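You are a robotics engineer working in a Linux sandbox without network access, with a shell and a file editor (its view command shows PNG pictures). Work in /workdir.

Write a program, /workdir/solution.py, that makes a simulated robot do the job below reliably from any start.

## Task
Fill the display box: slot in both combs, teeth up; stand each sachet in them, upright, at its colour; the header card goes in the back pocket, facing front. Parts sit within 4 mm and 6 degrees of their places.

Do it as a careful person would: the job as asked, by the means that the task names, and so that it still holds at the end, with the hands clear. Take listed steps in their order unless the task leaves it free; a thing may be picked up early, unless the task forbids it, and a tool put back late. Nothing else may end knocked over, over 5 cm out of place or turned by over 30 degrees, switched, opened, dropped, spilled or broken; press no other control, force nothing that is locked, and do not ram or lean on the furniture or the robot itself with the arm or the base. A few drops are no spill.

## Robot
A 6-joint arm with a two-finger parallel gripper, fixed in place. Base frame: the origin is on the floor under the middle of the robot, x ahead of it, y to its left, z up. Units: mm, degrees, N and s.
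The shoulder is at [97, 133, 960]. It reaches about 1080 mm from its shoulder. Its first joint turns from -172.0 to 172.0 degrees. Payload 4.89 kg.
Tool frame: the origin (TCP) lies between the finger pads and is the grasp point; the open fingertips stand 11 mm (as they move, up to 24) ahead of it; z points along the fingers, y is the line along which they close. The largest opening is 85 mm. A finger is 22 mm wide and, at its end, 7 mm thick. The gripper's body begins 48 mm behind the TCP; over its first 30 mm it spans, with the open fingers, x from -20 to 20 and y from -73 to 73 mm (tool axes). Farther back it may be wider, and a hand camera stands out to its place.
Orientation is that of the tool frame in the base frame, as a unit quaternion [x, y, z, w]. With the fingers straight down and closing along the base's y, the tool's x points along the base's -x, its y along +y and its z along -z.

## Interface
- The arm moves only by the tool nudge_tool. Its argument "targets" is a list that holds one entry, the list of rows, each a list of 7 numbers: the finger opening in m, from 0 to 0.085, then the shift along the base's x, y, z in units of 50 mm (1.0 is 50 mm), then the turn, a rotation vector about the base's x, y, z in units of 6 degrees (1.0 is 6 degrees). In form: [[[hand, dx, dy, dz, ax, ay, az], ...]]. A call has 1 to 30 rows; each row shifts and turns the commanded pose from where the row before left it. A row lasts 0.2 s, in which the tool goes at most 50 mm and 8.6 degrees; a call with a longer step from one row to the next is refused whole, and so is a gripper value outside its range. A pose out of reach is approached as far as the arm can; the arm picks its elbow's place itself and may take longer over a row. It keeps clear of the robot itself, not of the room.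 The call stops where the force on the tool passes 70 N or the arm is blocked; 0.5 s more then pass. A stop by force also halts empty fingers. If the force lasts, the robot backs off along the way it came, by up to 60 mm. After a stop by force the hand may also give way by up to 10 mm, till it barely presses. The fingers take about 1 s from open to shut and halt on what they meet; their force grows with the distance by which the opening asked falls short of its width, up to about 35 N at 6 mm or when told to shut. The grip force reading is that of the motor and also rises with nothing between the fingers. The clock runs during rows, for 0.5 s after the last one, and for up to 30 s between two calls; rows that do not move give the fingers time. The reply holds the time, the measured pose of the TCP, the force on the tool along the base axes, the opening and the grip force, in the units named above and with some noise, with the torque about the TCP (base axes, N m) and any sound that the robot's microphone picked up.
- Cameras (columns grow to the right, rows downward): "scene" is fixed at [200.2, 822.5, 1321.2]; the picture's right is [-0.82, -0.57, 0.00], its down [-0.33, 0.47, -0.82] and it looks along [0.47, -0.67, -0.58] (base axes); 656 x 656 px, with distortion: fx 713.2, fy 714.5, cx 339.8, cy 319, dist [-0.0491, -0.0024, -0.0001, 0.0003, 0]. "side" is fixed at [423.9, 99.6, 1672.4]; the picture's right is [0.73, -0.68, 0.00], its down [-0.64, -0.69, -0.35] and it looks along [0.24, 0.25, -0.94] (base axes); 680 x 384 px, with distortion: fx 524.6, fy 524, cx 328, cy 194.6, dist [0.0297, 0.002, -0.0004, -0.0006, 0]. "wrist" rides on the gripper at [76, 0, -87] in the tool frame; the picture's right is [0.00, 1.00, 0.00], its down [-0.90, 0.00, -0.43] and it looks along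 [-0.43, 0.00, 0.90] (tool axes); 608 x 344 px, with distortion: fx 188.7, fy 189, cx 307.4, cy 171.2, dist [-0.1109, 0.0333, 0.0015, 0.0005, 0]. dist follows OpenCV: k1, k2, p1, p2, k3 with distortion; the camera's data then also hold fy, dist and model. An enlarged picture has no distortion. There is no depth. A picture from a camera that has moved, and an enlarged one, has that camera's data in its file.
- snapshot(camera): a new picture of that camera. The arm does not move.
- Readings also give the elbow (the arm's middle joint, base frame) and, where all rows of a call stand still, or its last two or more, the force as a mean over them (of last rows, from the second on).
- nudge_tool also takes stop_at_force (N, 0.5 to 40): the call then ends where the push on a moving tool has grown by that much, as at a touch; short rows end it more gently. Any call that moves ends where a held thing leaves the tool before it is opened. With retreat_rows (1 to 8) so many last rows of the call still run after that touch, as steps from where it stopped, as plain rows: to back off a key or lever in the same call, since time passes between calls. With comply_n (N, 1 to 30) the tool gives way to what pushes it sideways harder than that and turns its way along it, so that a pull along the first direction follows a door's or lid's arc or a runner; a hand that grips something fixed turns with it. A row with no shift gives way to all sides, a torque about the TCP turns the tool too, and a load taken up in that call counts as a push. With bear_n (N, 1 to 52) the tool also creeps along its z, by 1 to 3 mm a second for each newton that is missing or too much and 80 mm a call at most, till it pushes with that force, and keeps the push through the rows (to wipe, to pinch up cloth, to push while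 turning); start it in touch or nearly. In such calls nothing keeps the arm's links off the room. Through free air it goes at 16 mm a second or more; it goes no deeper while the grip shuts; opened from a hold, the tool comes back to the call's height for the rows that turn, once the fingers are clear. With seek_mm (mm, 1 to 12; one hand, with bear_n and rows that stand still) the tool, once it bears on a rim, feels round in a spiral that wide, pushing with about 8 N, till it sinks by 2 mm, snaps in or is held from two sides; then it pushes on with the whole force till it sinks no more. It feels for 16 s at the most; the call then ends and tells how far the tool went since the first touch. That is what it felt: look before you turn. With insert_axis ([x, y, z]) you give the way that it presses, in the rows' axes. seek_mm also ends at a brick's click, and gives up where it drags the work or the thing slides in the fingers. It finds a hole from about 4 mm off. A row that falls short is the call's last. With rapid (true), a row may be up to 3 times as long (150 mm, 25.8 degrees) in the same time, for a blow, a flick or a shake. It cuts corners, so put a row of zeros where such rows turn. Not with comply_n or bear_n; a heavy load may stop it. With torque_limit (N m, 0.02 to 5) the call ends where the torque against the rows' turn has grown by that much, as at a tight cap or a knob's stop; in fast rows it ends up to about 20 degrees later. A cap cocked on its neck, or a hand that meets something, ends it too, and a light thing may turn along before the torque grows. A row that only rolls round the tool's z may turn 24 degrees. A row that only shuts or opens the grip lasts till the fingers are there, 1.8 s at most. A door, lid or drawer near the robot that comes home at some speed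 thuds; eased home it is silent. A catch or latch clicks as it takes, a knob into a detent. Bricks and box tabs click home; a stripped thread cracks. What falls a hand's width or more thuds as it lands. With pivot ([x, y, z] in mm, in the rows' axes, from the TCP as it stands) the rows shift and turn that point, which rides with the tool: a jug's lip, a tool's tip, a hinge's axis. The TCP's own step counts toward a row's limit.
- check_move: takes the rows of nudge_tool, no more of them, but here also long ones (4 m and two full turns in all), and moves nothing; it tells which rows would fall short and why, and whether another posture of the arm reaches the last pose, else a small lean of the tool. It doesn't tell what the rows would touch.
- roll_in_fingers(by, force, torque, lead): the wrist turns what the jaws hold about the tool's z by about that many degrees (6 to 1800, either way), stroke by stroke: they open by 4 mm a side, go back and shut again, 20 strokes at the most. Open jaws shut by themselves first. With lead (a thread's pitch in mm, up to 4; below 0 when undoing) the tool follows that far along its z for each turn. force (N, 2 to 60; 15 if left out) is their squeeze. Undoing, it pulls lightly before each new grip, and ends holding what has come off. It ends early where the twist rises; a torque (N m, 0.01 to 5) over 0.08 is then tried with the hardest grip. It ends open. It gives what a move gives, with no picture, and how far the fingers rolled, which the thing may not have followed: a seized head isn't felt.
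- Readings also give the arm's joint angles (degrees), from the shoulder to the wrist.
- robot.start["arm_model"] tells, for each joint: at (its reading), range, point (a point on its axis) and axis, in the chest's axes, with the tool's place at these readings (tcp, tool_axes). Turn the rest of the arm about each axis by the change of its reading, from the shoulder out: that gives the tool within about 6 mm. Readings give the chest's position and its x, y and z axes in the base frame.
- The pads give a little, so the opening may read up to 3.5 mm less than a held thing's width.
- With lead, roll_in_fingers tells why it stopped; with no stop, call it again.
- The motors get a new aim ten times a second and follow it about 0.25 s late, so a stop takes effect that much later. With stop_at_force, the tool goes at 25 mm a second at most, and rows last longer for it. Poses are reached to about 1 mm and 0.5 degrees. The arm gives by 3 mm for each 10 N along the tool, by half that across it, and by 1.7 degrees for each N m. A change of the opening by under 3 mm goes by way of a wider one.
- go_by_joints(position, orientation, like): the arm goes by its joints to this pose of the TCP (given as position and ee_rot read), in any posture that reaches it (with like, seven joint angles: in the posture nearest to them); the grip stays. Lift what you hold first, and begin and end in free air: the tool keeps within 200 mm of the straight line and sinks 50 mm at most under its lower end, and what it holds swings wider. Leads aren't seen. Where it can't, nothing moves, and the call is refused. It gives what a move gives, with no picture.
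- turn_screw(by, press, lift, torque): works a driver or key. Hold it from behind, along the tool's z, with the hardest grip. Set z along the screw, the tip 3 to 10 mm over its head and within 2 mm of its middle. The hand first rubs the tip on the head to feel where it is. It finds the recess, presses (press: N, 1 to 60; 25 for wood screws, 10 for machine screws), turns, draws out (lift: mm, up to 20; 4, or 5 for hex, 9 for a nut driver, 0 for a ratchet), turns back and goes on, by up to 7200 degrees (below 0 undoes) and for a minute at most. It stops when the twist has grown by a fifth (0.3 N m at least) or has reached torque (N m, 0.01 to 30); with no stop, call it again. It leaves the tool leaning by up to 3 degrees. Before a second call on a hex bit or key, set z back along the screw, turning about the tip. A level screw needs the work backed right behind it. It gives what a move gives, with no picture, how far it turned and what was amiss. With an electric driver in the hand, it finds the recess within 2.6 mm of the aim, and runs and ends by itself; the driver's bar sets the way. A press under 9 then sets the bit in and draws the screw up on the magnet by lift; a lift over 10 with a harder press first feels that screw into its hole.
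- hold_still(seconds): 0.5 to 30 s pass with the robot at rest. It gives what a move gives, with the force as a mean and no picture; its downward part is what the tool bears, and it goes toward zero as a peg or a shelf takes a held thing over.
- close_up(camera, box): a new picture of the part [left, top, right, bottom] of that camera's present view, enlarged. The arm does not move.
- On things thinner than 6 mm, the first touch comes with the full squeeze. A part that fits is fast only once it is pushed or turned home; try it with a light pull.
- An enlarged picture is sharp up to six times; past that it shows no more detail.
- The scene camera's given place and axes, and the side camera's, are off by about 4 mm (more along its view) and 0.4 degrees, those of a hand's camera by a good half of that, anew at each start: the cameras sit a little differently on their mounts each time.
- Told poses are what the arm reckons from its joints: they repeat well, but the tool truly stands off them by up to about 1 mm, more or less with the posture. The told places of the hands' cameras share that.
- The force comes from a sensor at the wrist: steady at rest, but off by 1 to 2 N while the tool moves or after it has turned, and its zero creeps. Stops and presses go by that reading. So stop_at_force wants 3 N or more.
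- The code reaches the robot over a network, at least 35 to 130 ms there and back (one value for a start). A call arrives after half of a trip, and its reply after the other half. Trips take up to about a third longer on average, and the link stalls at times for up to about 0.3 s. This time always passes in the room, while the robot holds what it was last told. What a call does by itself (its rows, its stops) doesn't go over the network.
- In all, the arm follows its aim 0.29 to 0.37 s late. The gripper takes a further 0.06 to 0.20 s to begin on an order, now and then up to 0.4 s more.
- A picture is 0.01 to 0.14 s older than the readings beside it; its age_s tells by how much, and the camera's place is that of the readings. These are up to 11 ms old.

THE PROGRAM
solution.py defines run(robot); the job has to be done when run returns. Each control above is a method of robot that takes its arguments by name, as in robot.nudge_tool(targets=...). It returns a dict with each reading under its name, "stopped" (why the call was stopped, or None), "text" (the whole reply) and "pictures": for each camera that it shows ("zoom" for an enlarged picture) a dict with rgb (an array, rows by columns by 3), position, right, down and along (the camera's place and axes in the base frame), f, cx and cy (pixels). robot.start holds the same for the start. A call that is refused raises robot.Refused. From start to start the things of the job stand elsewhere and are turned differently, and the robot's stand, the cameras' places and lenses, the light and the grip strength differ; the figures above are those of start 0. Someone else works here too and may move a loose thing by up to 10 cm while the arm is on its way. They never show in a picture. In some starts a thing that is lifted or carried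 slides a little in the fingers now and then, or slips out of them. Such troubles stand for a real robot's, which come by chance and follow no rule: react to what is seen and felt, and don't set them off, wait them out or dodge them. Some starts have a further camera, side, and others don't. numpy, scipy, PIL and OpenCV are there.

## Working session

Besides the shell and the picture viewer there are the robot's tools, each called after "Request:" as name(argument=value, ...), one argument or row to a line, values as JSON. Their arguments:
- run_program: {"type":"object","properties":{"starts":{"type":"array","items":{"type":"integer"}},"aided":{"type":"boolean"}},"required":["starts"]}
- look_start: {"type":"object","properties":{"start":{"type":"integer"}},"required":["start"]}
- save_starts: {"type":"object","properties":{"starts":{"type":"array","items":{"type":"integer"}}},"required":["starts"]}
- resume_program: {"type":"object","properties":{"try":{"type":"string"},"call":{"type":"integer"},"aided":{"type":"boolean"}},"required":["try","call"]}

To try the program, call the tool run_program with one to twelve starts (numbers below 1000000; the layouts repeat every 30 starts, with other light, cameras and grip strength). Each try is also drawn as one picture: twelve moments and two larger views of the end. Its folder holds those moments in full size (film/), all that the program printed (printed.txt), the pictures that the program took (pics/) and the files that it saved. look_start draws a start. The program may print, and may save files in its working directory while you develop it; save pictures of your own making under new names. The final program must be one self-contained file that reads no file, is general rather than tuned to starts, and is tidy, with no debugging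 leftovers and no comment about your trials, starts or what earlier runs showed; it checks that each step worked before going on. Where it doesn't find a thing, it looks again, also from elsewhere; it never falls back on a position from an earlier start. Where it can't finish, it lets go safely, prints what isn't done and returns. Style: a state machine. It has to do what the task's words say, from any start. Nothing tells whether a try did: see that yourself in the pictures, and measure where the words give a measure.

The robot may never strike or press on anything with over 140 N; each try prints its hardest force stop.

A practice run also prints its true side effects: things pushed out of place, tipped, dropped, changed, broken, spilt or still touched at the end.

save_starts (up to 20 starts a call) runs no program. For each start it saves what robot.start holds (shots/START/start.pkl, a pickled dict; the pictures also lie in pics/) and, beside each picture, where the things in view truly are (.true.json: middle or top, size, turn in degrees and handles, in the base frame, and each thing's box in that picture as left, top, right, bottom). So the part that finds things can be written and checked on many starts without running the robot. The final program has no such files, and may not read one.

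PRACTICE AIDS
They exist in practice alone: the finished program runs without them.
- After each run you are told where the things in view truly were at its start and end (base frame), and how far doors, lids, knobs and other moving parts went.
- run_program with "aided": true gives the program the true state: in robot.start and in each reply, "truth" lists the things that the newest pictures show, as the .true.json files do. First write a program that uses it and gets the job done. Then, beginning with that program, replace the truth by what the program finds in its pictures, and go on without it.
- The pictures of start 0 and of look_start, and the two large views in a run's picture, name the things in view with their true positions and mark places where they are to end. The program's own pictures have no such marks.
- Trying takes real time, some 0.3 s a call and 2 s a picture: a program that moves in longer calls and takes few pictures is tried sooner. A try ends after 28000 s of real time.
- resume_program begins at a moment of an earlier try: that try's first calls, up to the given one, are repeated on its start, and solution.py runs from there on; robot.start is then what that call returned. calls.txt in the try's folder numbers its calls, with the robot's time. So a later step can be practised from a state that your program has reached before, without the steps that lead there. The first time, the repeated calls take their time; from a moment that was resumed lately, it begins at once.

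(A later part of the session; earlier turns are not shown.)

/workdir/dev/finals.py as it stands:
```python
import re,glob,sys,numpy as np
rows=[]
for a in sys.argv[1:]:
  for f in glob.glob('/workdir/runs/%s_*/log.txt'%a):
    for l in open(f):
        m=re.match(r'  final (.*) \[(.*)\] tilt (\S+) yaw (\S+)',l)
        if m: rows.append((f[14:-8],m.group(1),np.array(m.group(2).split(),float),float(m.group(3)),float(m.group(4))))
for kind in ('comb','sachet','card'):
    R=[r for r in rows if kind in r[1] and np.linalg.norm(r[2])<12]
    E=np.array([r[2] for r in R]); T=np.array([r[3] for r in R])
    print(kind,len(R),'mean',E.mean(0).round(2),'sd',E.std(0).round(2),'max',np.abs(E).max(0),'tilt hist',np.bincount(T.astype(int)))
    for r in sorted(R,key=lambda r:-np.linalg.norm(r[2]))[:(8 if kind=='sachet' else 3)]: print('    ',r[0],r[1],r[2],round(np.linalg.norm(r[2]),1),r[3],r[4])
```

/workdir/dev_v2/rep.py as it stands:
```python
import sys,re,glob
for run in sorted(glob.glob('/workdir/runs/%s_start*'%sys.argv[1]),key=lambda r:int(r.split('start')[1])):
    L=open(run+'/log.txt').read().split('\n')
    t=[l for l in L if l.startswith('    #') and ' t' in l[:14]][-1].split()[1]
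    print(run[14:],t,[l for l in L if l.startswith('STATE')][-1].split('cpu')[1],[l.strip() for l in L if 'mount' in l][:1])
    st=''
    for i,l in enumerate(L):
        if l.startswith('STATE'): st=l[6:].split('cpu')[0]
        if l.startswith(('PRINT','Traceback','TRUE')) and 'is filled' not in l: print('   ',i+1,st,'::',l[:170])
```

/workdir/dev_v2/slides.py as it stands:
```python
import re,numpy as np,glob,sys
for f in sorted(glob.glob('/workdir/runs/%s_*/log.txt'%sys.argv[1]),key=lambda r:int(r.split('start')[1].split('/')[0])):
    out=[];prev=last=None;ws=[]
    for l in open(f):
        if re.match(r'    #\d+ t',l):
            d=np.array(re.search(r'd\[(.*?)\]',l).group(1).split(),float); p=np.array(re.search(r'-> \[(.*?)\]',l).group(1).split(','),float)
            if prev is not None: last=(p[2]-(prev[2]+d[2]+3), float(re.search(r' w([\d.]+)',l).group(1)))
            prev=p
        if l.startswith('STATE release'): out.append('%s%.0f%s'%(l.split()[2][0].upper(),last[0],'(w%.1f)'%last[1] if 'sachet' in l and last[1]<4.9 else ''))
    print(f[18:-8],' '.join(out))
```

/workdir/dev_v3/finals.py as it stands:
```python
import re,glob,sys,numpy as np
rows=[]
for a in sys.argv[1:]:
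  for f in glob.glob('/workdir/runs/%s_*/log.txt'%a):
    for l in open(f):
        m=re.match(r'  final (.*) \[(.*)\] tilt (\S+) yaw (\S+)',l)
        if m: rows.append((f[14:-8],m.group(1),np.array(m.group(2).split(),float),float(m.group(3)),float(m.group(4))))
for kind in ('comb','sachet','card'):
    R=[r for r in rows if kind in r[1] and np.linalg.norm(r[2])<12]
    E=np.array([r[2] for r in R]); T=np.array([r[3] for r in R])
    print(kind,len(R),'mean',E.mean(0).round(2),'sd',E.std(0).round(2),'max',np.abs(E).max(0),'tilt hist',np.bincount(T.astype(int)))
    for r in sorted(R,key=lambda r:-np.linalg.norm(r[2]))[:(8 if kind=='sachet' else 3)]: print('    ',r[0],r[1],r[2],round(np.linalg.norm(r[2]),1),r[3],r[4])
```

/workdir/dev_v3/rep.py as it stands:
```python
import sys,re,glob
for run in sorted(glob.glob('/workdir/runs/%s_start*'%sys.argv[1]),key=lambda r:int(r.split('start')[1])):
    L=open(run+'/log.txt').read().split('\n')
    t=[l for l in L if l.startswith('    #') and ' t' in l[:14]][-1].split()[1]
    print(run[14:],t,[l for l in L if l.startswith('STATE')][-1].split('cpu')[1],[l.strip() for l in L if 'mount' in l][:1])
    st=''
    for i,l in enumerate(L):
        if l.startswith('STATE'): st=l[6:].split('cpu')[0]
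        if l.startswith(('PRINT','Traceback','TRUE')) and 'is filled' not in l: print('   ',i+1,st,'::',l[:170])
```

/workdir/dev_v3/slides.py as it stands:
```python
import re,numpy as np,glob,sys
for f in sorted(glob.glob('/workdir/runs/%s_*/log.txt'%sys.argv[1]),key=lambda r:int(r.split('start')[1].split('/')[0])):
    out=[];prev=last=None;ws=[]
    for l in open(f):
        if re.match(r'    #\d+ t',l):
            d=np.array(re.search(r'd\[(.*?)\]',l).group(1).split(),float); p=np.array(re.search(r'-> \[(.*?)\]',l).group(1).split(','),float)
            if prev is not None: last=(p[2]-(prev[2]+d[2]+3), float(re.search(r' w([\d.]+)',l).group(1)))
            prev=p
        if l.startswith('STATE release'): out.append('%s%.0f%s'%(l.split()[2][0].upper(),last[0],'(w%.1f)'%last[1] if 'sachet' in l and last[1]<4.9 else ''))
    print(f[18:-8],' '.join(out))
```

Request:
run_program(
  starts=[1,4,43,65,73,78,46,47,50,52,57,59],
  aided=true,
)

```text
start 1: the program ran to its end; ended at 527 s after 285 calls; force stops 0; side effects: none; picture: runs/015_start1/film.png
truly, at the start (base frame, mm): display box middle [833.0, 386.0, 748.0], turned -47.0 degrees; card comb middle [701.0, 252.0, 745.0], turned -44.0 degrees; card comb middle [726.0, 278.0, 745.0], turned -44.0 degrees; mint sachet middle [841.0, 158.0, 764.0], turned 51.0 degrees; mint sachet middle [570.0, 445.0, 764.0], turned 43.0 degrees; mint sachet middle [913.0, 99.0, 764.0], turned 51.0 degrees; chamomile sachet middle [612.0, 399.0, 764.0], turned 43.0 degrees; chamomile sachet middle [889.0, 119.0, 764.0], turned 51.0 degrees; chamomile sachet middle [549.0, 467.0, 764.0], turned 43.0 degrees; hibiscus sachet middle [865.0, 138.0, 764.0], turned 51.0 degrees; hibiscus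 sachet middle [591.0, 422.0, 764.0], turned 43.0 degrees; hibiscus sachet middle [634.0, 377.0, 764.0], turned 43.0 degrees; header card middle [641.0, 526.0, 791.0], turned -63.0 degrees; comb rack middle [714.0, 265.0, 728.0], turned 46.0 degrees; sachet rack middle [591.0, 422.0, 734.0], turned -47.0 degrees
truly, at the end (base frame, mm): display box middle [830.0, 389.0, 748.0], turned -48.0 degrees; card comb middle [805.0, 366.0, 745.0], turned -48.0 degrees; card comb middle [849.0, 406.0, 745.0], turned -48.0 degrees; mint sachet middle [770.0, 450.0, 776.0], turned 42.0 degrees; mint sachet middle [784.0, 434.0, 776.0], turned 42.0 degrees; mint sachet middle [800.0, 418.0, 776.0], turned 42.0 degrees; chamomile sachet middle [842.0, 371.0, 776.0], turned 42.0 degrees; chamomile sachet middle [813.0, 402.0, 776.0], turned 42.0 degrees; chamomile sachet middle [826.0, 388.0, 776.0], turned 42.0 degrees; hibiscus sachet middle [857.0, 355.0, 776.0], turned 42.0 degrees; hibiscus sachet middle [885.0, 323.0, 776.0], turned 42.0 degrees; hibiscus sachet middle [871.0, 338.0, 776.0], turned 42.0 degrees; header card middle [875.0, 430.0, 791.0], turned -48.0 degrees; comb rack middle [713.0, 264.0, 728.0], turned 46.0 degrees; sachet rack middle [879.0, 127.0, 734.0], turned -40.0 degrees; crimping iron plug middle [1135.0, 350.0, 764.0], turned -135.0 degrees

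start 4: the program ran to its end; ended at 485 s after 273 calls; force stops 0; side effects: none; picture: runs/015_start4/film.png
truly, at the start (base frame, mm): display box middle [824.0, 370.0, 748.0], turned -44.0 degrees; card comb middle [705.0, 274.0, 745.0], turned -43.0 degrees; card comb middle [729.0, 300.0, 745.0], turned -43.0 degrees; mint sachet middle [898.0, 223.0, 764.0], turned 56.0 degrees; mint sachet middle [557.0, 454.0, 764.0], turned 56.0 degrees; mint sachet middle [976.0, 172.0, 764.0], turned 56.0 degrees; chamomile sachet middle [608.0, 420.0, 764.0], turned 56.0 degrees; chamomile sachet middle [950.0, 189.0, 764.0], turned 56.0 degrees; chamomile sachet middle [531.0, 472.0, 764.0], turned 56.0 degrees; hibiscus sachet middle [924.0, 206.0, 764.0], turned 56.0 degrees; hibiscus sachet middle [583.0, 437.0, 764.0], turned 56.0 degrees; hibiscus sachet middle [634.0, 402.0, 764.0], turned 56.0 degrees; header card middle [653.0, 539.0, 791.0], turned -22.0 degrees
truly, at the end (base frame, mm): display box middle [821.0, 373.0, 748.0], turned -44.0 degrees; card comb middle [838.0, 392.0, 745.0], turned -44.0 degrees; card comb middle [797.0, 349.0, 745.0], turned -43.0 degrees; mint sachet middle [786.0, 399.0, 776.0], turned 46.0 degrees; mint sachet middle [756.0, 430.0, 776.0], turned 46.0 degrees; mint sachet middle [770.0, 414.0, 776.0], turned 46.0 degrees; chamomile sachet middle [817.0, 372.0, 776.0], turned 46.0 degrees; chamomile sachet middle [834.0, 356.0, 776.0], turned 46.0 degrees; chamomile sachet middle [801.0, 387.0, 776.0], turned 46.0 degrees; hibiscus sachet middle [880.0, 311.0, 776.0], turned 47.0 degrees; hibiscus sachet middle [864.0, 326.0, 776.0], turned 46.0 degrees; hibiscus sachet middle [849.0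, 341.0, 776.0], turned 46.0 degrees; header card middle [863.0, 419.0, 791.0], turned -44.0 degrees; sachet rack middle [940.0, 195.0, 734.0], turned -34.0 degrees; comb rack middle [717.0, 287.0, 728.0], turned 47.0 degrees; crimping iron plug middle [1135.0, 350.0, 764.0], turned -135.0 degrees

start 43: the program ran to its end; ended at 474 s after 263 calls; force stops 0; side effects: none; picture: runs/015_start43/film.png
truly, at the start (base frame, mm): display box middle [919.0, 387.0, 748.0], turned -37.0 degrees; card comb middle [723.0, 321.0, 745.0], turned -58.0 degrees; card comb middle [754.0, 341.0, 745.0], turned -58.0 degrees; mint sachet middle [871.0, 198.0, 764.0], turned 50.0 degrees; mint sachet middle [616.0, 547.0, 764.0], turned 58.0 degrees; mint sachet middle [942.0, 138.0, 764.0], turned 50.0 degrees; chamomile sachet middle [669.0, 514.0, 764.0], turned 58.0 degrees; chamomile sachet middle [918.0, 158.0, 764.0], turned 50.0 degrees; chamomile sachet middle [590.0, 564.0, 764.0], turned 58.0 degrees; hibiscus sachet middle [894.0, 178.0, 764.0], turned 50.0 degrees; hibiscus sachet middle [642.0, 531.0, 764.0], turned 58.0 degrees; hibiscus sachet middle [695.0, 498.0, 764.0], turned 58.0 degrees; header card middle [722.0, 619.0, 791.0], turned -43.0 degrees; comb rack middle [738.0, 331.0, 728.0], turned 32.0 degrees; sachet rack middle [906.0, 168.0, 734.0], turned -40.0 degrees
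truly, at the end (base frame, mm): display box middle [916.0, 393.0, 748.0], turned -38.0 degrees; card comb middle [932.0, 413.0, 745.0], turned -38.0 degrees; card comb middle [895.0, 365.0, 745.0], turned -38.0 degrees; mint sachet middle [862.0, 431.0, 776.0], turned 52.0 degrees; mint sachet middle [847.0, 443.0, 776.0], turned 52.0 degrees; mint sachet middle [880.0, 416.0, 776.0], turned 52.0 degrees; chamomile sachet middle [898.0, 404.0, 776.0], turned 52.0 degrees; chamomile sachet middle [931.0, 376.0, 776.0], turned 52.0 degrees; chamomile sachet middle [912.0, 390.0, 776.0], turned 52.0 degrees; hibiscus sachet middle [981.0, 337.0, 776.0], turned 52.0 degrees; hibiscus sachet middle [965.0, 350.0, 776.0], turned 52.0 degrees; hibiscus sachet middle [947.0, 364.0, 776.0], turned 52.0 degrees; header card middle [952.0, 441.0, 791.0], turned -38.0 degrees; sachet rack middle [911.0, 164.0, 734.0], turned -43.0 degrees; comb rack middle [740.0, 332.0, 728.0], turned 32.0 degrees; crimping iron plug middle [1170.0, 386.0, 764.0], turned -135.0 degrees
truly, parts that move: crimping iron jaw turns from 16 (shut) to 0 (open) degrees: 16 at the start, 16 to 16 on the way, 16 at the end

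start 65: the program ran to its end; ended at 517 s after 284 calls; force stops 0; side effects: none; picture: runs/015_start65/film.png
truly, at the start (base frame, mm): display box middle [870.0, 417.0, 748.0], turned -45.0 degrees; card comb middle [749.0, 333.0, 745.0], turned -40.0 degrees; card comb middle [772.0, 361.0, 745.0], turned -40.0 degrees; mint sachet middle [910.0, 238.0, 764.0], turned 33.0 degrees; mint sachet middle [612.0, 539.0, 764.0], turned 20.0 degrees; mint sachet middle [960.0, 159.0, 764.0], turned 33.0 degrees; chamomile sachet middle [634.0, 481.0, 764.0], turned 20.0 degrees; chamomile sachet middle [944.0, 185.0, 764.0], turned 33.0 degrees; chamomile sachet middle [601.0, 568.0, 764.0], turned 20.0 degrees; hibiscus sachet middle [927.0, 212.0, 764.0], turned 33.0 degrees; hibiscus sachet middle [623.0, 510.0, 764.0], turned 20.0 degrees; hibiscus sachet middle [645.0, 452.0, 764.0], turned 20.0 degrees; header card middle [712.0, 595.0, 791.0], turned -34.0 degrees; sachet rack middle [623.0, 510.0, 734.0], turned -70.0 degrees
truly, at the end (base frame, mm): display box middle [865.0, 421.0, 748.0], turned -44.0 degrees; card comb middle [883.0, 440.0, 745.0], turned -44.0 degrees; card comb middle [841.0, 397.0, 745.0], turned -44.0 degrees; mint sachet middle [816.0, 463.0, 776.0], turned 46.0 degrees; mint sachet middle [832.0, 448.0, 776.0], turned 46.0 degrees; mint sachet middle [801.0, 479.0, 776.0], turned 46.0 degrees; chamomile sachet middle [877.0, 404.0, 776.0], turned 45.0 degrees; chamomile sachet middle [847.0, 433.0, 776.0], turned 46.0 degrees; chamomile sachet middle [862.0, 419.0, 776.0], turned 45.0 degrees; hibiscus sachet middle [924.0, 359.0, 776.0], turned 45.0 degrees; hibiscus sachet middle [907.0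, 372.0, 776.0], turned 45.0 degrees; hibiscus sachet middle [893.0, 388.0, 776.0], turned 45.0 degrees; header card middle [908.0, 466.0, 791.0], turned -44.0 degrees; comb rack middle [760.0, 347.0, 728.0], turned 50.0 degrees; crimping iron cord middle [949.0, 610.0, 729.0]; card rack middle [711.0, 594.0, 733.0], turned 56.0 degrees

start 73: the program ran to its end; ended at 513 s after 273 calls; force stops 0; side effects: none; picture: runs/015_start73/film.png
truly, at the start (base frame, mm): display box middle [919.0, 387.0, 748.0], turned -38.0 degrees; card comb middle [723.0, 321.0, 745.0], turned -58.0 degrees; card comb middle [754.0, 340.0, 745.0], turned -58.0 degrees; mint sachet middle [871.0, 198.0, 764.0], turned 50.0 degrees; mint sachet middle [616.0, 547.0, 764.0], turned 58.0 degrees; mint sachet middle [942.0, 138.0, 764.0], turned 50.0 degrees; chamomile sachet middle [669.0, 514.0, 764.0], turned 58.0 degrees; chamomile sachet middle [918.0, 158.0, 764.0], turned 50.0 degrees; chamomile sachet middle [590.0, 563.0, 764.0], turned 58.0 degrees; hibiscus sachet middle [894.0, 178.0, 764.0], turned 50.0 degrees; hibiscus sachet middle [643.0, 530.0, 764.0], turned 58.0 degrees; hibiscus sachet middle [695.0, 497.0, 764.0], turned 58.0 degrees; header card middle [722.0, 619.0, 791.0], turned -43.0 degrees
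truly, at the end (base frame, mm): display box middle [914.0, 390.0, 748.0], turned -37.0 degrees; card comb middle [930.0, 411.0, 745.0], turned -37.0 degrees; card comb middle [893.0, 363.0, 745.0], turned -37.0 degrees; mint sachet middle [861.0, 427.0, 776.0], turned 53.0 degrees; mint sachet middle [844.0, 439.0, 776.0], turned 53.0 degrees; mint sachet middle [877.0, 413.0, 776.0], turned 53.0 degrees; chamomile sachet middle [911.0, 387.0, 776.0], turned 52.0 degrees; chamomile sachet middle [928.0, 374.0, 776.0], turned 53.0 degrees; chamomile sachet middle [894.0, 400.0, 776.0], turned 52.0 degrees; hibiscus sachet middle [979.0, 335.0, 776.0], turned 53.0 degrees; hibiscus sachet middle [964.0, 349.0, 776.0], turned 53.0 degrees; hibiscus sachet middle [947.0, 362.0, 776.0], turned 52.0 degrees; header card middle [950.0, 438.0, 791.0], turned -37.0 degrees; sachet rack middle [909.0, 166.0, 734.0], turned -41.0 degrees; comb rack middle [739.0, 331.0, 728.0], turned 33.0 degrees; crimping iron plug middle [1170.0, 385.0, 764.0], turned -135.0 degrees
truly, parts that move: crimping iron jaw turns from 16 (shut) to 0 (open) degrees: 16 at the start, 16 to 16 on the way, 16 at the end

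start 78: the program ran to its end; ended at 458 s after 265 calls; force stops 0; side effects: none; picture: runs/015_start78/film.png
truly, at the start (base frame, mm): display box middle [799.0, 488.0, 748.0], turned -45.0 degrees; card comb middle [697.0, 371.0, 745.0], turned -34.0 degrees; card comb middle [717.0, 401.0, 745.0], turned -34.0 degrees; mint sachet middle [851.0, 300.0, 764.0], turned 52.0 degrees; mint sachet middle [541.0, 647.0, 764.0], turned 36.0 degrees; mint sachet middle [924.0, 243.0, 764.0], turned 52.0 degrees; chamomile sachet middle [578.0, 597.0, 764.0], turned 36.0 degrees; chamomile sachet middle [900.0, 262.0, 764.0], turned 52.0 degrees; chamomile sachet middle [523.0, 672.0, 764.0], turned 36.0 degrees; hibiscus sachet middle [875.0, 281.0, 764.0], turned 52.0 degrees; hibiscus sachet middle [559.0, 622.0, 764.0], turned 36.0 degrees; hibiscus sachet middle [596.0, 571.0, 764.0], turned 36.0 degrees; header card middle [687.0, 681.0, 791.0], turned -50.0 degrees; comb rack middle [707.0, 386.0, 728.0], turned 56.0 degrees
truly, at the end (base frame, mm): display box middle [793.0, 491.0, 748.0], turned -45.0 degrees; card comb middle [769.0, 467.0, 745.0], turned -45.0 degrees; card comb middle [812.0, 509.0, 745.0], turned -45.0 degrees; mint sachet middle [746.0, 534.0, 776.0], turned 45.0 degrees; mint sachet middle [760.0, 519.0, 776.0], turned 44.0 degrees; mint sachet middle [730.0, 551.0, 776.0], turned 44.0 degrees; chamomile sachet middle [790.0, 488.0, 776.0], turned 44.0 degrees; chamomile sachet middle [804.0, 474.0, 776.0], turned 44.0 degrees; chamomile sachet middle [776.0, 503.0, 776.0], turned 44.0 degrees; hibiscus sachet middle [851.0, 427.0, 776.0], turned 44.0 degrees; hibiscus sachet middle [834.0, 443.0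, 776.0], turned 44.0 degrees; hibiscus sachet middle [821.0, 458.0, 776.0], turned 44.0 degrees; header card middle [836.0, 533.0, 791.0], turned -45.0 degrees; comb rack middle [707.0, 386.0, 728.0], turned 55.0 degrees; sachet rack middle [888.0, 271.0, 734.0], turned -38.0 degrees; crimping iron cord middle [878.0, 681.0, 729.0]
truly, parts that move: crimping iron jaw turns from 16 (shut) to 0 (open) degrees: 16 at the start, 16 to 16 on the way, 16 at the end

start 46: the program ran to its end; ended at 445 s after 261 calls; force stops 0; side effects: none; picture: runs/015_start46/film.png
truly, at the start (base frame, mm): display box middle [782.0, 460.0, 748.0], turned 148.0 degrees; card comb middle [670.0, 349.0, 745.0], turned -42.0 degrees; card comb middle [694.0, 375.0, 745.0], turned -42.0 degrees; mint sachet middle [857.0, 314.0, 764.0], turned 35.0 degrees; mint sachet middle [493.0, 595.0, 764.0], turned 48.0 degrees; mint sachet middle [910.0, 238.0, 764.0], turned 35.0 degrees; chamomile sachet middle [539.0, 553.0, 764.0], turned 48.0 degrees; chamomile sachet middle [892.0, 263.0, 764.0], turned 35.0 degrees; chamomile sachet middle [470.0, 615.0, 764.0], turned 48.0 degrees; hibiscus sachet middle [874.0, 289.0, 764.0], turned 35.0 degrees; hibiscus sachet middle [516.0, 574.0, 764.0], turned 48.0 degrees; hibiscus sachet middle [562.0, 532.0, 764.0], turned 48.0 degrees; header card middle [627.0, 606.0, 791.0], turned -40.0 degrees; sachet rack middle [516.0, 574.0, 734.0], turned -42.0 degrees; comb rack middle [682.0, 362.0, 728.0], turned 48.0 degrees; card rack middle [626.0, 605.0, 733.0], turned 50.0 degrees
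truly, at the end (base frame, mm): display box middle [778.0, 464.0, 748.0], turned 147.0 degrees; card comb middle [764.0, 442.0, 745.0], turned -33.0 degrees; card comb middle [796.0, 493.0, 745.0], turned -33.0 degrees; mint sachet middle [835.0, 434.0, 776.0], turned 57.0 degrees; mint sachet middle [818.0, 443.0, 776.0], turned 57.0 degrees; mint sachet middle [853.0, 422.0, 776.0], turned 57.0 degrees; chamomile sachet middle [762.0, 479.0, 776.0], turned 57.0 degrees; chamomile sachet middle [782.0, 467.0, 776.0], turned 57.0 degrees; chamomile sachet middle [799.0, 456.0, 776.0], turned 57.0 degrees; hibiscus sachet middle [707.0, 514.0, 776.0], turned 57.0 degrees; hibiscus sachet middle [726.0, 502.0, 776.0], turned 57.0 degrees; hibiscus sachet middle [746.0, 491.0, 776.0], turned 57.0 degrees; header card middle [744.0, 412.0, 791.0], turned 148.0 degrees; sachet rack middle [883.0, 277.0, 734.0], turned -55.0 degrees; comb rack middle [682.0, 362.0, 728.0], turned 48.0 degrees; crimping iron plug middle [1064.0, 421.0, 764.0], turned -135.0 degrees
truly, parts that move: crimping iron jaw turns from 16 (shut) to 0 (open) degrees: 16 at the start, 16 to 16 on the way, 16 at the end

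start 47: the program ran to its end; ended at 444 s after 261 calls; force stops 0; side effects: none; picture: runs/015_start47/film.png
truly, at the start (base frame, mm): display box middle [693.0, 382.0, 748.0], turned -45.0 degrees; card comb middle [581.0, 284.0, 745.0], turned -54.0 degrees; card comb middle [611.0, 305.0, 745.0], turned -54.0 degrees; mint sachet middle [771.0, 235.0, 764.0], turned 61.0 degrees; mint sachet middle [468.0, 497.0, 764.0], turned 65.0 degrees; mint sachet middle [852.0, 190.0, 764.0], turned 61.0 degrees; chamomile sachet middle [524.0, 470.0, 764.0], turned 65.0 degrees; chamomile sachet middle [825.0, 205.0, 764.0], turned 61.0 degrees; chamomile sachet middle [440.0, 510.0, 764.0], turned 65.0 degrees; hibiscus sachet middle [798.0, 220.0, 764.0], turned 61.0 degrees; hibiscus sachet middle [496.0, 484.0, 764.0], turned 65.0 degrees; hibiscus sachet middle [552.0, 457.0, 764.0], turned 65.0 degrees; header card middle [557.0, 594.0, 791.0], turned -51.0 degrees; sachet rack middle [496.0, 484.0, 734.0], turned -25.0 degrees; comb rack middle [596.0, 295.0, 728.0], turned 36.0 degrees; card rack middle [556.0, 593.0, 733.0], turned 39.0 degrees
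truly, at the end (base frame, mm): display box middle [689.0, 386.0, 748.0], turned -45.0 degrees; card comb middle [707.0, 406.0, 745.0], turned -45.0 degrees; card comb middle [665.0, 363.0, 745.0], turned -45.0 degrees; mint sachet middle [625.0, 444.0, 776.0], turned 45.0 degrees; mint sachet middle [640.0, 430.0, 776.0], turned 45.0 degrees; mint sachet middle [655.0, 415.0, 776.0], turned 45.0 degrees; chamomile sachet middle [686.0, 385.0, 776.0], turned 45.0 degrees; chamomile sachet middle [700.0, 369.0, 776.0], turned 46.0 degrees; chamomile sachet middle [670.0, 399.0, 776.0], turned 46.0 degrees; hibiscus sachet middle [746.0, 324.0, 776.0], turned 45.0 degrees; hibiscus sachet middle [730.0, 340.0, 776.0], turned 45.0 degrees; hibiscus sachet middle [715.0, 355.0, 776.0], turned 45.0 degrees; header card middle [732.0, 432.0, 791.0], turned -45.0 degrees; sachet rack middle [811.0, 212.0, 734.0], turned -29.0 degrees; comb rack middle [596.0, 295.0, 728.0], turned 36.0 degrees; crimping iron plug middle [993.0, 350.0, 764.0], turned -135.0 degrees

start 50: the program ran to its end; ended at 476 s after 266 calls; force stops 0; side effects: none; picture: runs/015_start50/film.png
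truly, at the start (base frame, mm): display box middle [862.0, 338.0, 748.0], turned -46.0 degrees; card comb middle [758.0, 236.0, 745.0], turned -40.0 degrees; card comb middle [781.0, 263.0, 745.0], turned -40.0 degrees; mint sachet middle [883.0, 154.0, 764.0], turned 54.0 degrees; mint sachet middle [612.0, 433.0, 764.0], turned 61.0 degrees; mint sachet middle [958.0, 100.0, 764.0], turned 54.0 degrees; chamomile sachet middle [666.0, 403.0, 764.0], turned 61.0 degrees; chamomile sachet middle [933.0, 118.0, 764.0], turned 54.0 degrees; chamomile sachet middle [585.0, 448.0, 764.0], turned 61.0 degrees; hibiscus sachet middle [908.0, 136.0, 764.0], turned 54.0 degrees; hibiscus sachet middle [639.0, 418.0, 764.0], turned 61.0 degrees; hibiscus sachet middle [693.0, 388.0, 764.0], turned 61.0 degrees; header card middle [691.0, 552.0, 791.0], turned -36.0 degrees
truly, at the end (base frame, mm): display box middle [859.0, 341.0, 748.0], turned -46.0 degrees; card comb middle [835.0, 318.0, 745.0], turned -46.0 degrees; card comb middle [878.0, 360.0, 745.0], turned -46.0 degrees; mint sachet middle [795.0, 402.0, 776.0], turned 44.0 degrees; mint sachet middle [826.0, 370.0, 776.0], turned 43.0 degrees; mint sachet middle [812.0, 386.0, 776.0], turned 43.0 degrees; chamomile sachet middle [872.0, 324.0, 776.0], turned 44.0 degrees; chamomile sachet middle [857.0, 339.0, 776.0], turned 44.0 degrees; chamomile sachet middle [841.0, 354.0, 776.0], turned 44.0 degrees; hibiscus sachet middle [916.0, 278.0, 776.0], turned 44.0 degrees; hibiscus sachet middle [901.0, 293.0, 776.0], turned 44.0 degrees; hibiscus sachet middle [887.0, 309.0, 776.0], turned 44.0 degrees; header card middle [903.0, 385.0, 791.0], turned -46.0 degrees; comb rack middle [769.0, 249.0, 728.0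], turned 50.0 degrees; sachet rack middle [922.0, 126.0, 734.0], turned -36.0 degrees; crimping iron plug middle [1170.0, 315.0, 764.0], turned -135.0 degrees

start 52: the program ran to its end; ended at 652 s after 379 calls; force stops 0; side effects: none; picture: runs/015_start52/film.png
truly, at the start (base frame, mm): display box middle [829.0, 400.0, 748.0], turned -45.0 degrees; card comb middle [712.0, 287.0, 745.0], turned -62.0 degrees; card comb middle [744.0, 304.0, 745.0], turned -62.0 degrees; mint sachet middle [913.0, 244.0, 764.0], turned 64.0 degrees; mint sachet middle [571.0, 468.0, 764.0], turned 34.0 degrees; mint sachet middle [997.0, 203.0, 764.0], turned 64.0 degrees; chamomile sachet middle [606.0, 417.0, 764.0], turned 34.0 degrees; chamomile sachet middle [969.0, 217.0, 764.0], turned 64.0 degrees; chamomile sachet middle [554.0, 494.0, 764.0], turned 34.0 degrees; hibiscus sachet middle [941.0, 230.0, 764.0], turned 64.0 degrees; hibiscus sachet middle [589.0, 443.0, 764.0], turned 34.0 degrees; hibiscus sachet middle [623.0, 391.0, 764.0], turned 34.0 degrees; header card middle [679.0, 554.0, 791.0], turned -38.0 degrees
truly, at the end (base frame, mm): display box middle [826.0, 404.0, 748.0], turned -45.0 degrees; card comb middle [802.0, 380.0, 745.0], turned -45.0 degrees; card comb middle [844.0, 423.0, 745.0], turned -45.0 degrees; mint sachet middle [777.0, 448.0, 776.0], turned 45.0 degrees; mint sachet middle [792.0, 432.0, 776.0], turned 46.0 degrees; mint sachet middle [762.0, 462.0, 776.0], turned 45.0 degrees; chamomile sachet middle [822.0, 403.0, 776.0], turned 45.0 degrees; chamomile sachet middle [838.0, 385.0, 776.0], turned 45.0 degrees; chamomile sachet middle [808.0, 416.0, 776.0], turned 45.0 degrees;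 hibiscus sachet middle [884.0, 341.0, 776.0], turned 45.0 degrees; hibiscus sachet middle [869.0, 355.0, 776.0], turned 45.0 degrees; hibiscus sachet middle [854.0, 371.0, 776.0], turned 45.0 degrees; header card middle [869.0, 447.0, 791.0], turned -45.0 degrees; sachet rack middle [955.0, 223.0, 734.0], turned -27.0 degrees; comb rack middle [728.0, 296.0, 728.0], turned 28.0 degrees; crimping iron cord middle [914.0, 575.0, 729.0]
truly, parts that move: crimping iron jaw turns from 16 (shut) to 0 (open) degrees: 16 at the start, 16 to 16 on the way, 16 at the end

start 57: the program ran to its end; ended at 442 s after 261 calls; force stops 0; side effects: none; picture: runs/015_start57/film.png
truly, at the start (base frame, mm): display box middle [699.0, 384.0, 748.0], turned -43.0 degrees; card comb middle [536.0, 302.0, 745.0], turned -46.0 degrees; card comb middle [562.0, 327.0, 745.0], turned -46.0 degrees; mint sachet middle [812.0, 267.0, 764.0], turned 68.0 degrees; mint sachet middle [454.0, 541.0, 764.0], turned 41.0 degrees; mint sachet middle [899.0, 233.0, 764.0], turned 68.0 degrees; chamomile sachet middle [494.0, 494.0, 764.0], turned 41.0 degrees; chamomile sachet middle [870.0, 244.0, 764.0], turned 68.0 degrees; chamomile sachet middle [434.0, 564.0, 764.0], turned 41.0 degrees; hibiscus sachet middle [841.0, 256.0, 764.0], turned 68.0 degrees; hibiscus sachet middle [474.0, 517.0, 764.0], turned 41.0 degrees; hibiscus sachet middle [514.0, 470.0, 764.0], turned 41.0 degrees; header card middle [542.0, 604.0, 791.0], turned -52.0 degrees
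truly, at the end (base frame, mm): display box middle [694.0, 388.0, 748.0], turned -43.0 degrees; card comb middle [670.0, 364.0, 745.0], turned -43.0 degrees; card comb middle [712.0, 408.0, 745.0], turned -43.0 degrees; mint sachet middle [645.0, 430.0, 776.0], turned 47.0 degrees; mint sachet middle [628.0, 445.0, 776.0], turned 47.0 degrees; mint sachet middle [660.0, 415.0, 776.0], turned 47.0 degrees; chamomile sachet middle [675.0, 401.0, 776.0], turned 47.0 degrees; chamomile sachet middle [707.0, 371.0, 776.0], turned 47.0 degrees; chamomile sachet middle [691.0, 387.0, 776.0], turned 47.0 degrees; hibiscus sachet middle [754.0, 327.0, 776.0], turned 47.0 degrees; hibiscus sachet middle [738.0, 342.0, 776.0], turned 47.0 degrees; hibiscus sachet middle [723.0, 356.0, 776.0], turned 47.0 degrees; header card middle [736.0, 433.0, 791.0], turned -43.0 degrees; sachet rack middle [856.0, 250.0, 734.0], turned -22.0 degrees; comb rack middle [549.0, 314.0, 728.0], turned 44.0 degrees; crimping iron plug middle [993.0, 350.0, 764.0], turned -135.0 degrees

start 59: the program ran to its end; ended at 478 s after 263 calls; force stops 0; side effects: none; picture: runs/015_start59/film.png
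truly, at the start (base frame, mm): display box middle [692.0, 389.0, 748.0], turned -46.0 degrees; card comb middle [639.0, 225.0, 745.0], turned -43.0 degrees; card comb middle [663.0, 251.0, 745.0], turned -43.0 degrees; mint sachet middle [829.0, 317.0, 764.0], turned 37.0 degrees; mint sachet middle [428.0, 510.0, 764.0], turned 63.0 degrees; mint sachet middle [885.0, 243.0, 764.0], turned 37.0 degrees; chamomile sachet middle [484.0, 482.0, 764.0], turned 63.0 degrees; chamomile sachet middle [866.0, 268.0, 764.0], turned 37.0 degrees; chamomile sachet middle [401.0, 524.0, 764.0], turned 63.0 degrees; hibiscus sachet middle [847.0, 293.0, 764.0], turned 37.0 degrees; hibiscus sachet middle [456.0, 496.0, 764.0], turned 63.0 degrees; hibiscus sachet middle [511.0, 468.0, 764.0], turned 63.0 degrees; header card middle [564.0, 573.0, 791.0], turned -60.0 degrees; sachet rack middle [456.0, 496.0, 734.0], turned -27.0 degrees
truly, at the end (base frame, mm): display box middle [688.0, 394.0, 748.0], turned -46.0 degrees; card comb middle [706.0, 411.0, 745.0], turned -46.0 degrees; card comb middle [664.0, 370.0, 745.0], turned -45.0 degrees; mint sachet middle [655.0, 421.0, 776.0], turned 44.0 degrees; mint sachet middle [624.0, 454.0, 776.0], turned 44.0 degrees; mint sachet middle [641.0, 437.0, 776.0], turned 44.0 degrees; chamomile sachet middle [701.0, 375.0, 776.0], turned 44.0 degrees; chamomile sachet middle [686.0, 391.0, 776.0], turned 44.0 degrees; chamomile sachet middle [670.0, 406.0, 776.0], turned 44.0 degrees; hibiscus sachet middle [745.0, 329.0, 776.0], turned 44.0 degrees; hibiscus sachet middle [731.0, 344.0, 776.0], turned 44.0 degrees; hibiscus sachet middle [715.0, 360.0, 776.0], turned 44.0 degrees; header card middle [731.0, 437.0, 791.0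], turned -46.0 degrees; card rack middle [563.0, 572.0, 733.0], turned 30.0 degrees; sachet rack middle [462.0, 493.0, 734.0], turned -28.0 degrees; crimping iron cord middle [773.0, 575.0, 729.0]
truly, parts that move: crimping iron jaw turns from 16 (shut) to 0 (open) degrees: 16 at the start, 16 to 16 on the way, 16 at the end
```

```bash
cd /workdir/dev && python3 rep.py 015 | cut -c1-190 | uniq -f2 -c; python3 finals.py 015; python3 slides.py 015
```

```text
      1 015_start1 t524  42 ['mount [1.34, -0.03, 0.28, 0.25, -0.21, 0.03]']
      1     339 lift yellow sachet | yellow sachet in slot 4  :: PRINT lift: the yellow sachet is not between the fingers
      1     738 report header card | header card  :: TRUE ok [2. 5.] []
      1 015_start4 t483  35 ['mount [1.57, 1.63, -1.66, 0.01, 0.02, -0.17]']
      1     628 check header card | header card  :: PRINT check: there is no free way for the hand
      1     696 report header card | header card  :: TRUE ok [2.7 5. ] []
      1 015_start43 t471  44 ['mount [-0.3, 3.08, 1.4, 0.3, 0.1, 0.2]']
      1     686 report header card | header card  :: TRUE ok [2. 5.] []
      1 015_start46 t444  37 ['mount [-0.96, -0.35, 0.0, 0.32, -0.14, 0.06]']
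      1     685 report header card | header card  :: TRUE ok [2.2 5. ] []
      1 015_start47 t442  32 ['mount [0.05, 0.02, -2.51, 0.04, -0.23, 0.05]']
      1     677 report header card | header card  :: TRUE ok [2.7 5. ] []
      1 015_start50 t473  39 ['mount [-0.93, 2.53, -1.63, 0.07, 0.04, -0.23]']
      1     695 report header card | header card  :: TRUE ok [2.8 3. ] []
      1 015_start52 t650  56 ['mount [1.93, -0.13, 1.24, 0.24, 0.13, -0.05]']
      2     730 approach yellow sachet | yellow sachet in slot 6  :: PRINT approach: no grip on the yellow sachet reaches its place
      1     884 report yellow sachet | yellow sachet in slot 6  :: PRINT Not done: yellow sachet in slot 6
      1     899 report yellow sachet | yellow sachet in slot 6  :: TRUE ok [2.2 5. ] []
      1 015_start57 t440  32 ['mount [-0.64, 1.44, -2.36, -0.22, -0.03, 0.09]']
      1     675 report header card | header card  :: TRUE ok [1.9 1. ] []
      1 015_start59 t476  35 ['mount [1.35, 1.45, 3.67, 0.09, 0.03, 0.19]']
      1     682 report header card | header card  :: TRUE ok [2.1 4. ] []
      1 015_start65 t516  42 ['mount [-1.27, 0.63, 1.06, 0.11, -0.01, 0.13]']
      2     631 insert header card | header card  :: PRINT the header card caught on the way in
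      1     728 report header card | header card  :: TRUE ok [2.1 1. ] []
      1 015_start73 t511  46 ['mount [0.1, 3.74, -0.35, -0.01, -0.19, -0.12]']
      1     167 lift comb | front comb  :: PRINT the comb slid in the fingers
      1     712 report header card | header card  :: TRUE ok [1.7 2. ] []
      1 015_start78 t458  36 ['mount [-0.42, 1.34, -1.55, 0.1, 0.03, 0.16]']
      1     691 report header card | header card  :: TRUE ok [2.3 5.1] []
comb 24 mean [-0.18  0.09  0.  ] sd [0.59 0.54 0.  ] max [1.4 1.2 0. ] tilt hist [24]
     015_start47 back comb [-1.4  0.9  0. ] 1.7 0.0 0.0
     015_start59 back comb [ 0.3 -1.2  0. ] 1.2 0.0 0.0
     015_start43 front comb [ 0.7 -1.   0. ] 1.2 0.0 0.0
sachet 108 mean [0.24 0.42 0.  ] sd [0.78 0.96 0.  ] max [2.1 2.7 0. ] tilt hist [91  0  0  3  4 10]
     015_start47 red sachet in slot 8 [0.5 2.7 0. ] 2.7 4.0 0.0
     015_start50 green sachet in slot 1 [0.3 2.7 0. ] 2.7 3.0 0.0
     015_start4 yellow sachet in slot 4 [0.2 2.7 0. ] 2.7 5.0 0.0
     015_start47 red sachet in slot 7 [0.5 2.5 0. ] 2.5 5.0 0.0
     015_start78 green sachet in slot 1 [1.9 1.4 0. ] 2.4 3.0 -1.0
     015_start4 yellow sachet in slot 5 [0.5 2.2 0. ] 2.3 5.0 0.0
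     015_start46 green sachet in slot 3 [-0.2  2.2  0. ] 2.2 5.0 0.0
     015_start52 yellow sachet in slot 5 [0.5 2.1 0. ] 2.2 5.0 0.0
card 12 mean [-0.59 -0.18 -0.5 ] sd [0.8  0.97 0.  ] max [2.1 1.5 0.5] tilt hist [1 8 3]
     015_start47 header card [-2.1  1.4 -0.5] 2.6 1.0 0.0
     015_start43 header card [-1.2 -1.5 -0.5] 2.0 2.0 0.0
     015_start4 header card [-1.7  0.8 -0.5] 1.9 1.0 0.0
start1 C1 C0 G0 G-1 G0 Y0 Y0 Y-0 R-0 R-0 R0 H0
start4 C0 C1 G7 G-1 G-0 Y1 Y-0 Y-1 R0 R-0 R1 H26
start43 C1 C1 G-0 G1 G0 Y4 Y-0 Y1 R0 R-0 R1 H-3
start46 C1 C1 G1 G1 G2 Y1 Y0 Y-0 R1 R1 R0 H-0
start47 C0 C1 G0 G0 G-1 Y0 Y1 Y0 R1 R-1 R-0 H-1
start50 C1 C1 G0 G-0 G-0 Y0 Y0 Y-0 R0 R-0 R2 H-0
start52 C2 C1 G0 G1 G0 Y-0 Y1 Y-0 R1 R1 R-0 H-0
start57 C0 C0 G1 G0 G-0 Y1 Y1 Y-1 R1 R-0 R0 H-0
start59 C1 C1 G0 G1 G-0 Y-1 Y1 Y-0 R-1 R-1 R0 H-0
start65 C1 C1 G0 G4 G6 Y0 Y0 Y1 R6 R5 R7 H-3
start73 C1 C1 G0 G1 G0 Y-0 Y3 Y1 R6 R4 R0 H-2
start78 C1 C0 G1 G1 G0 Y0 Y0 Y1 R0 R1 R1 H-3
```

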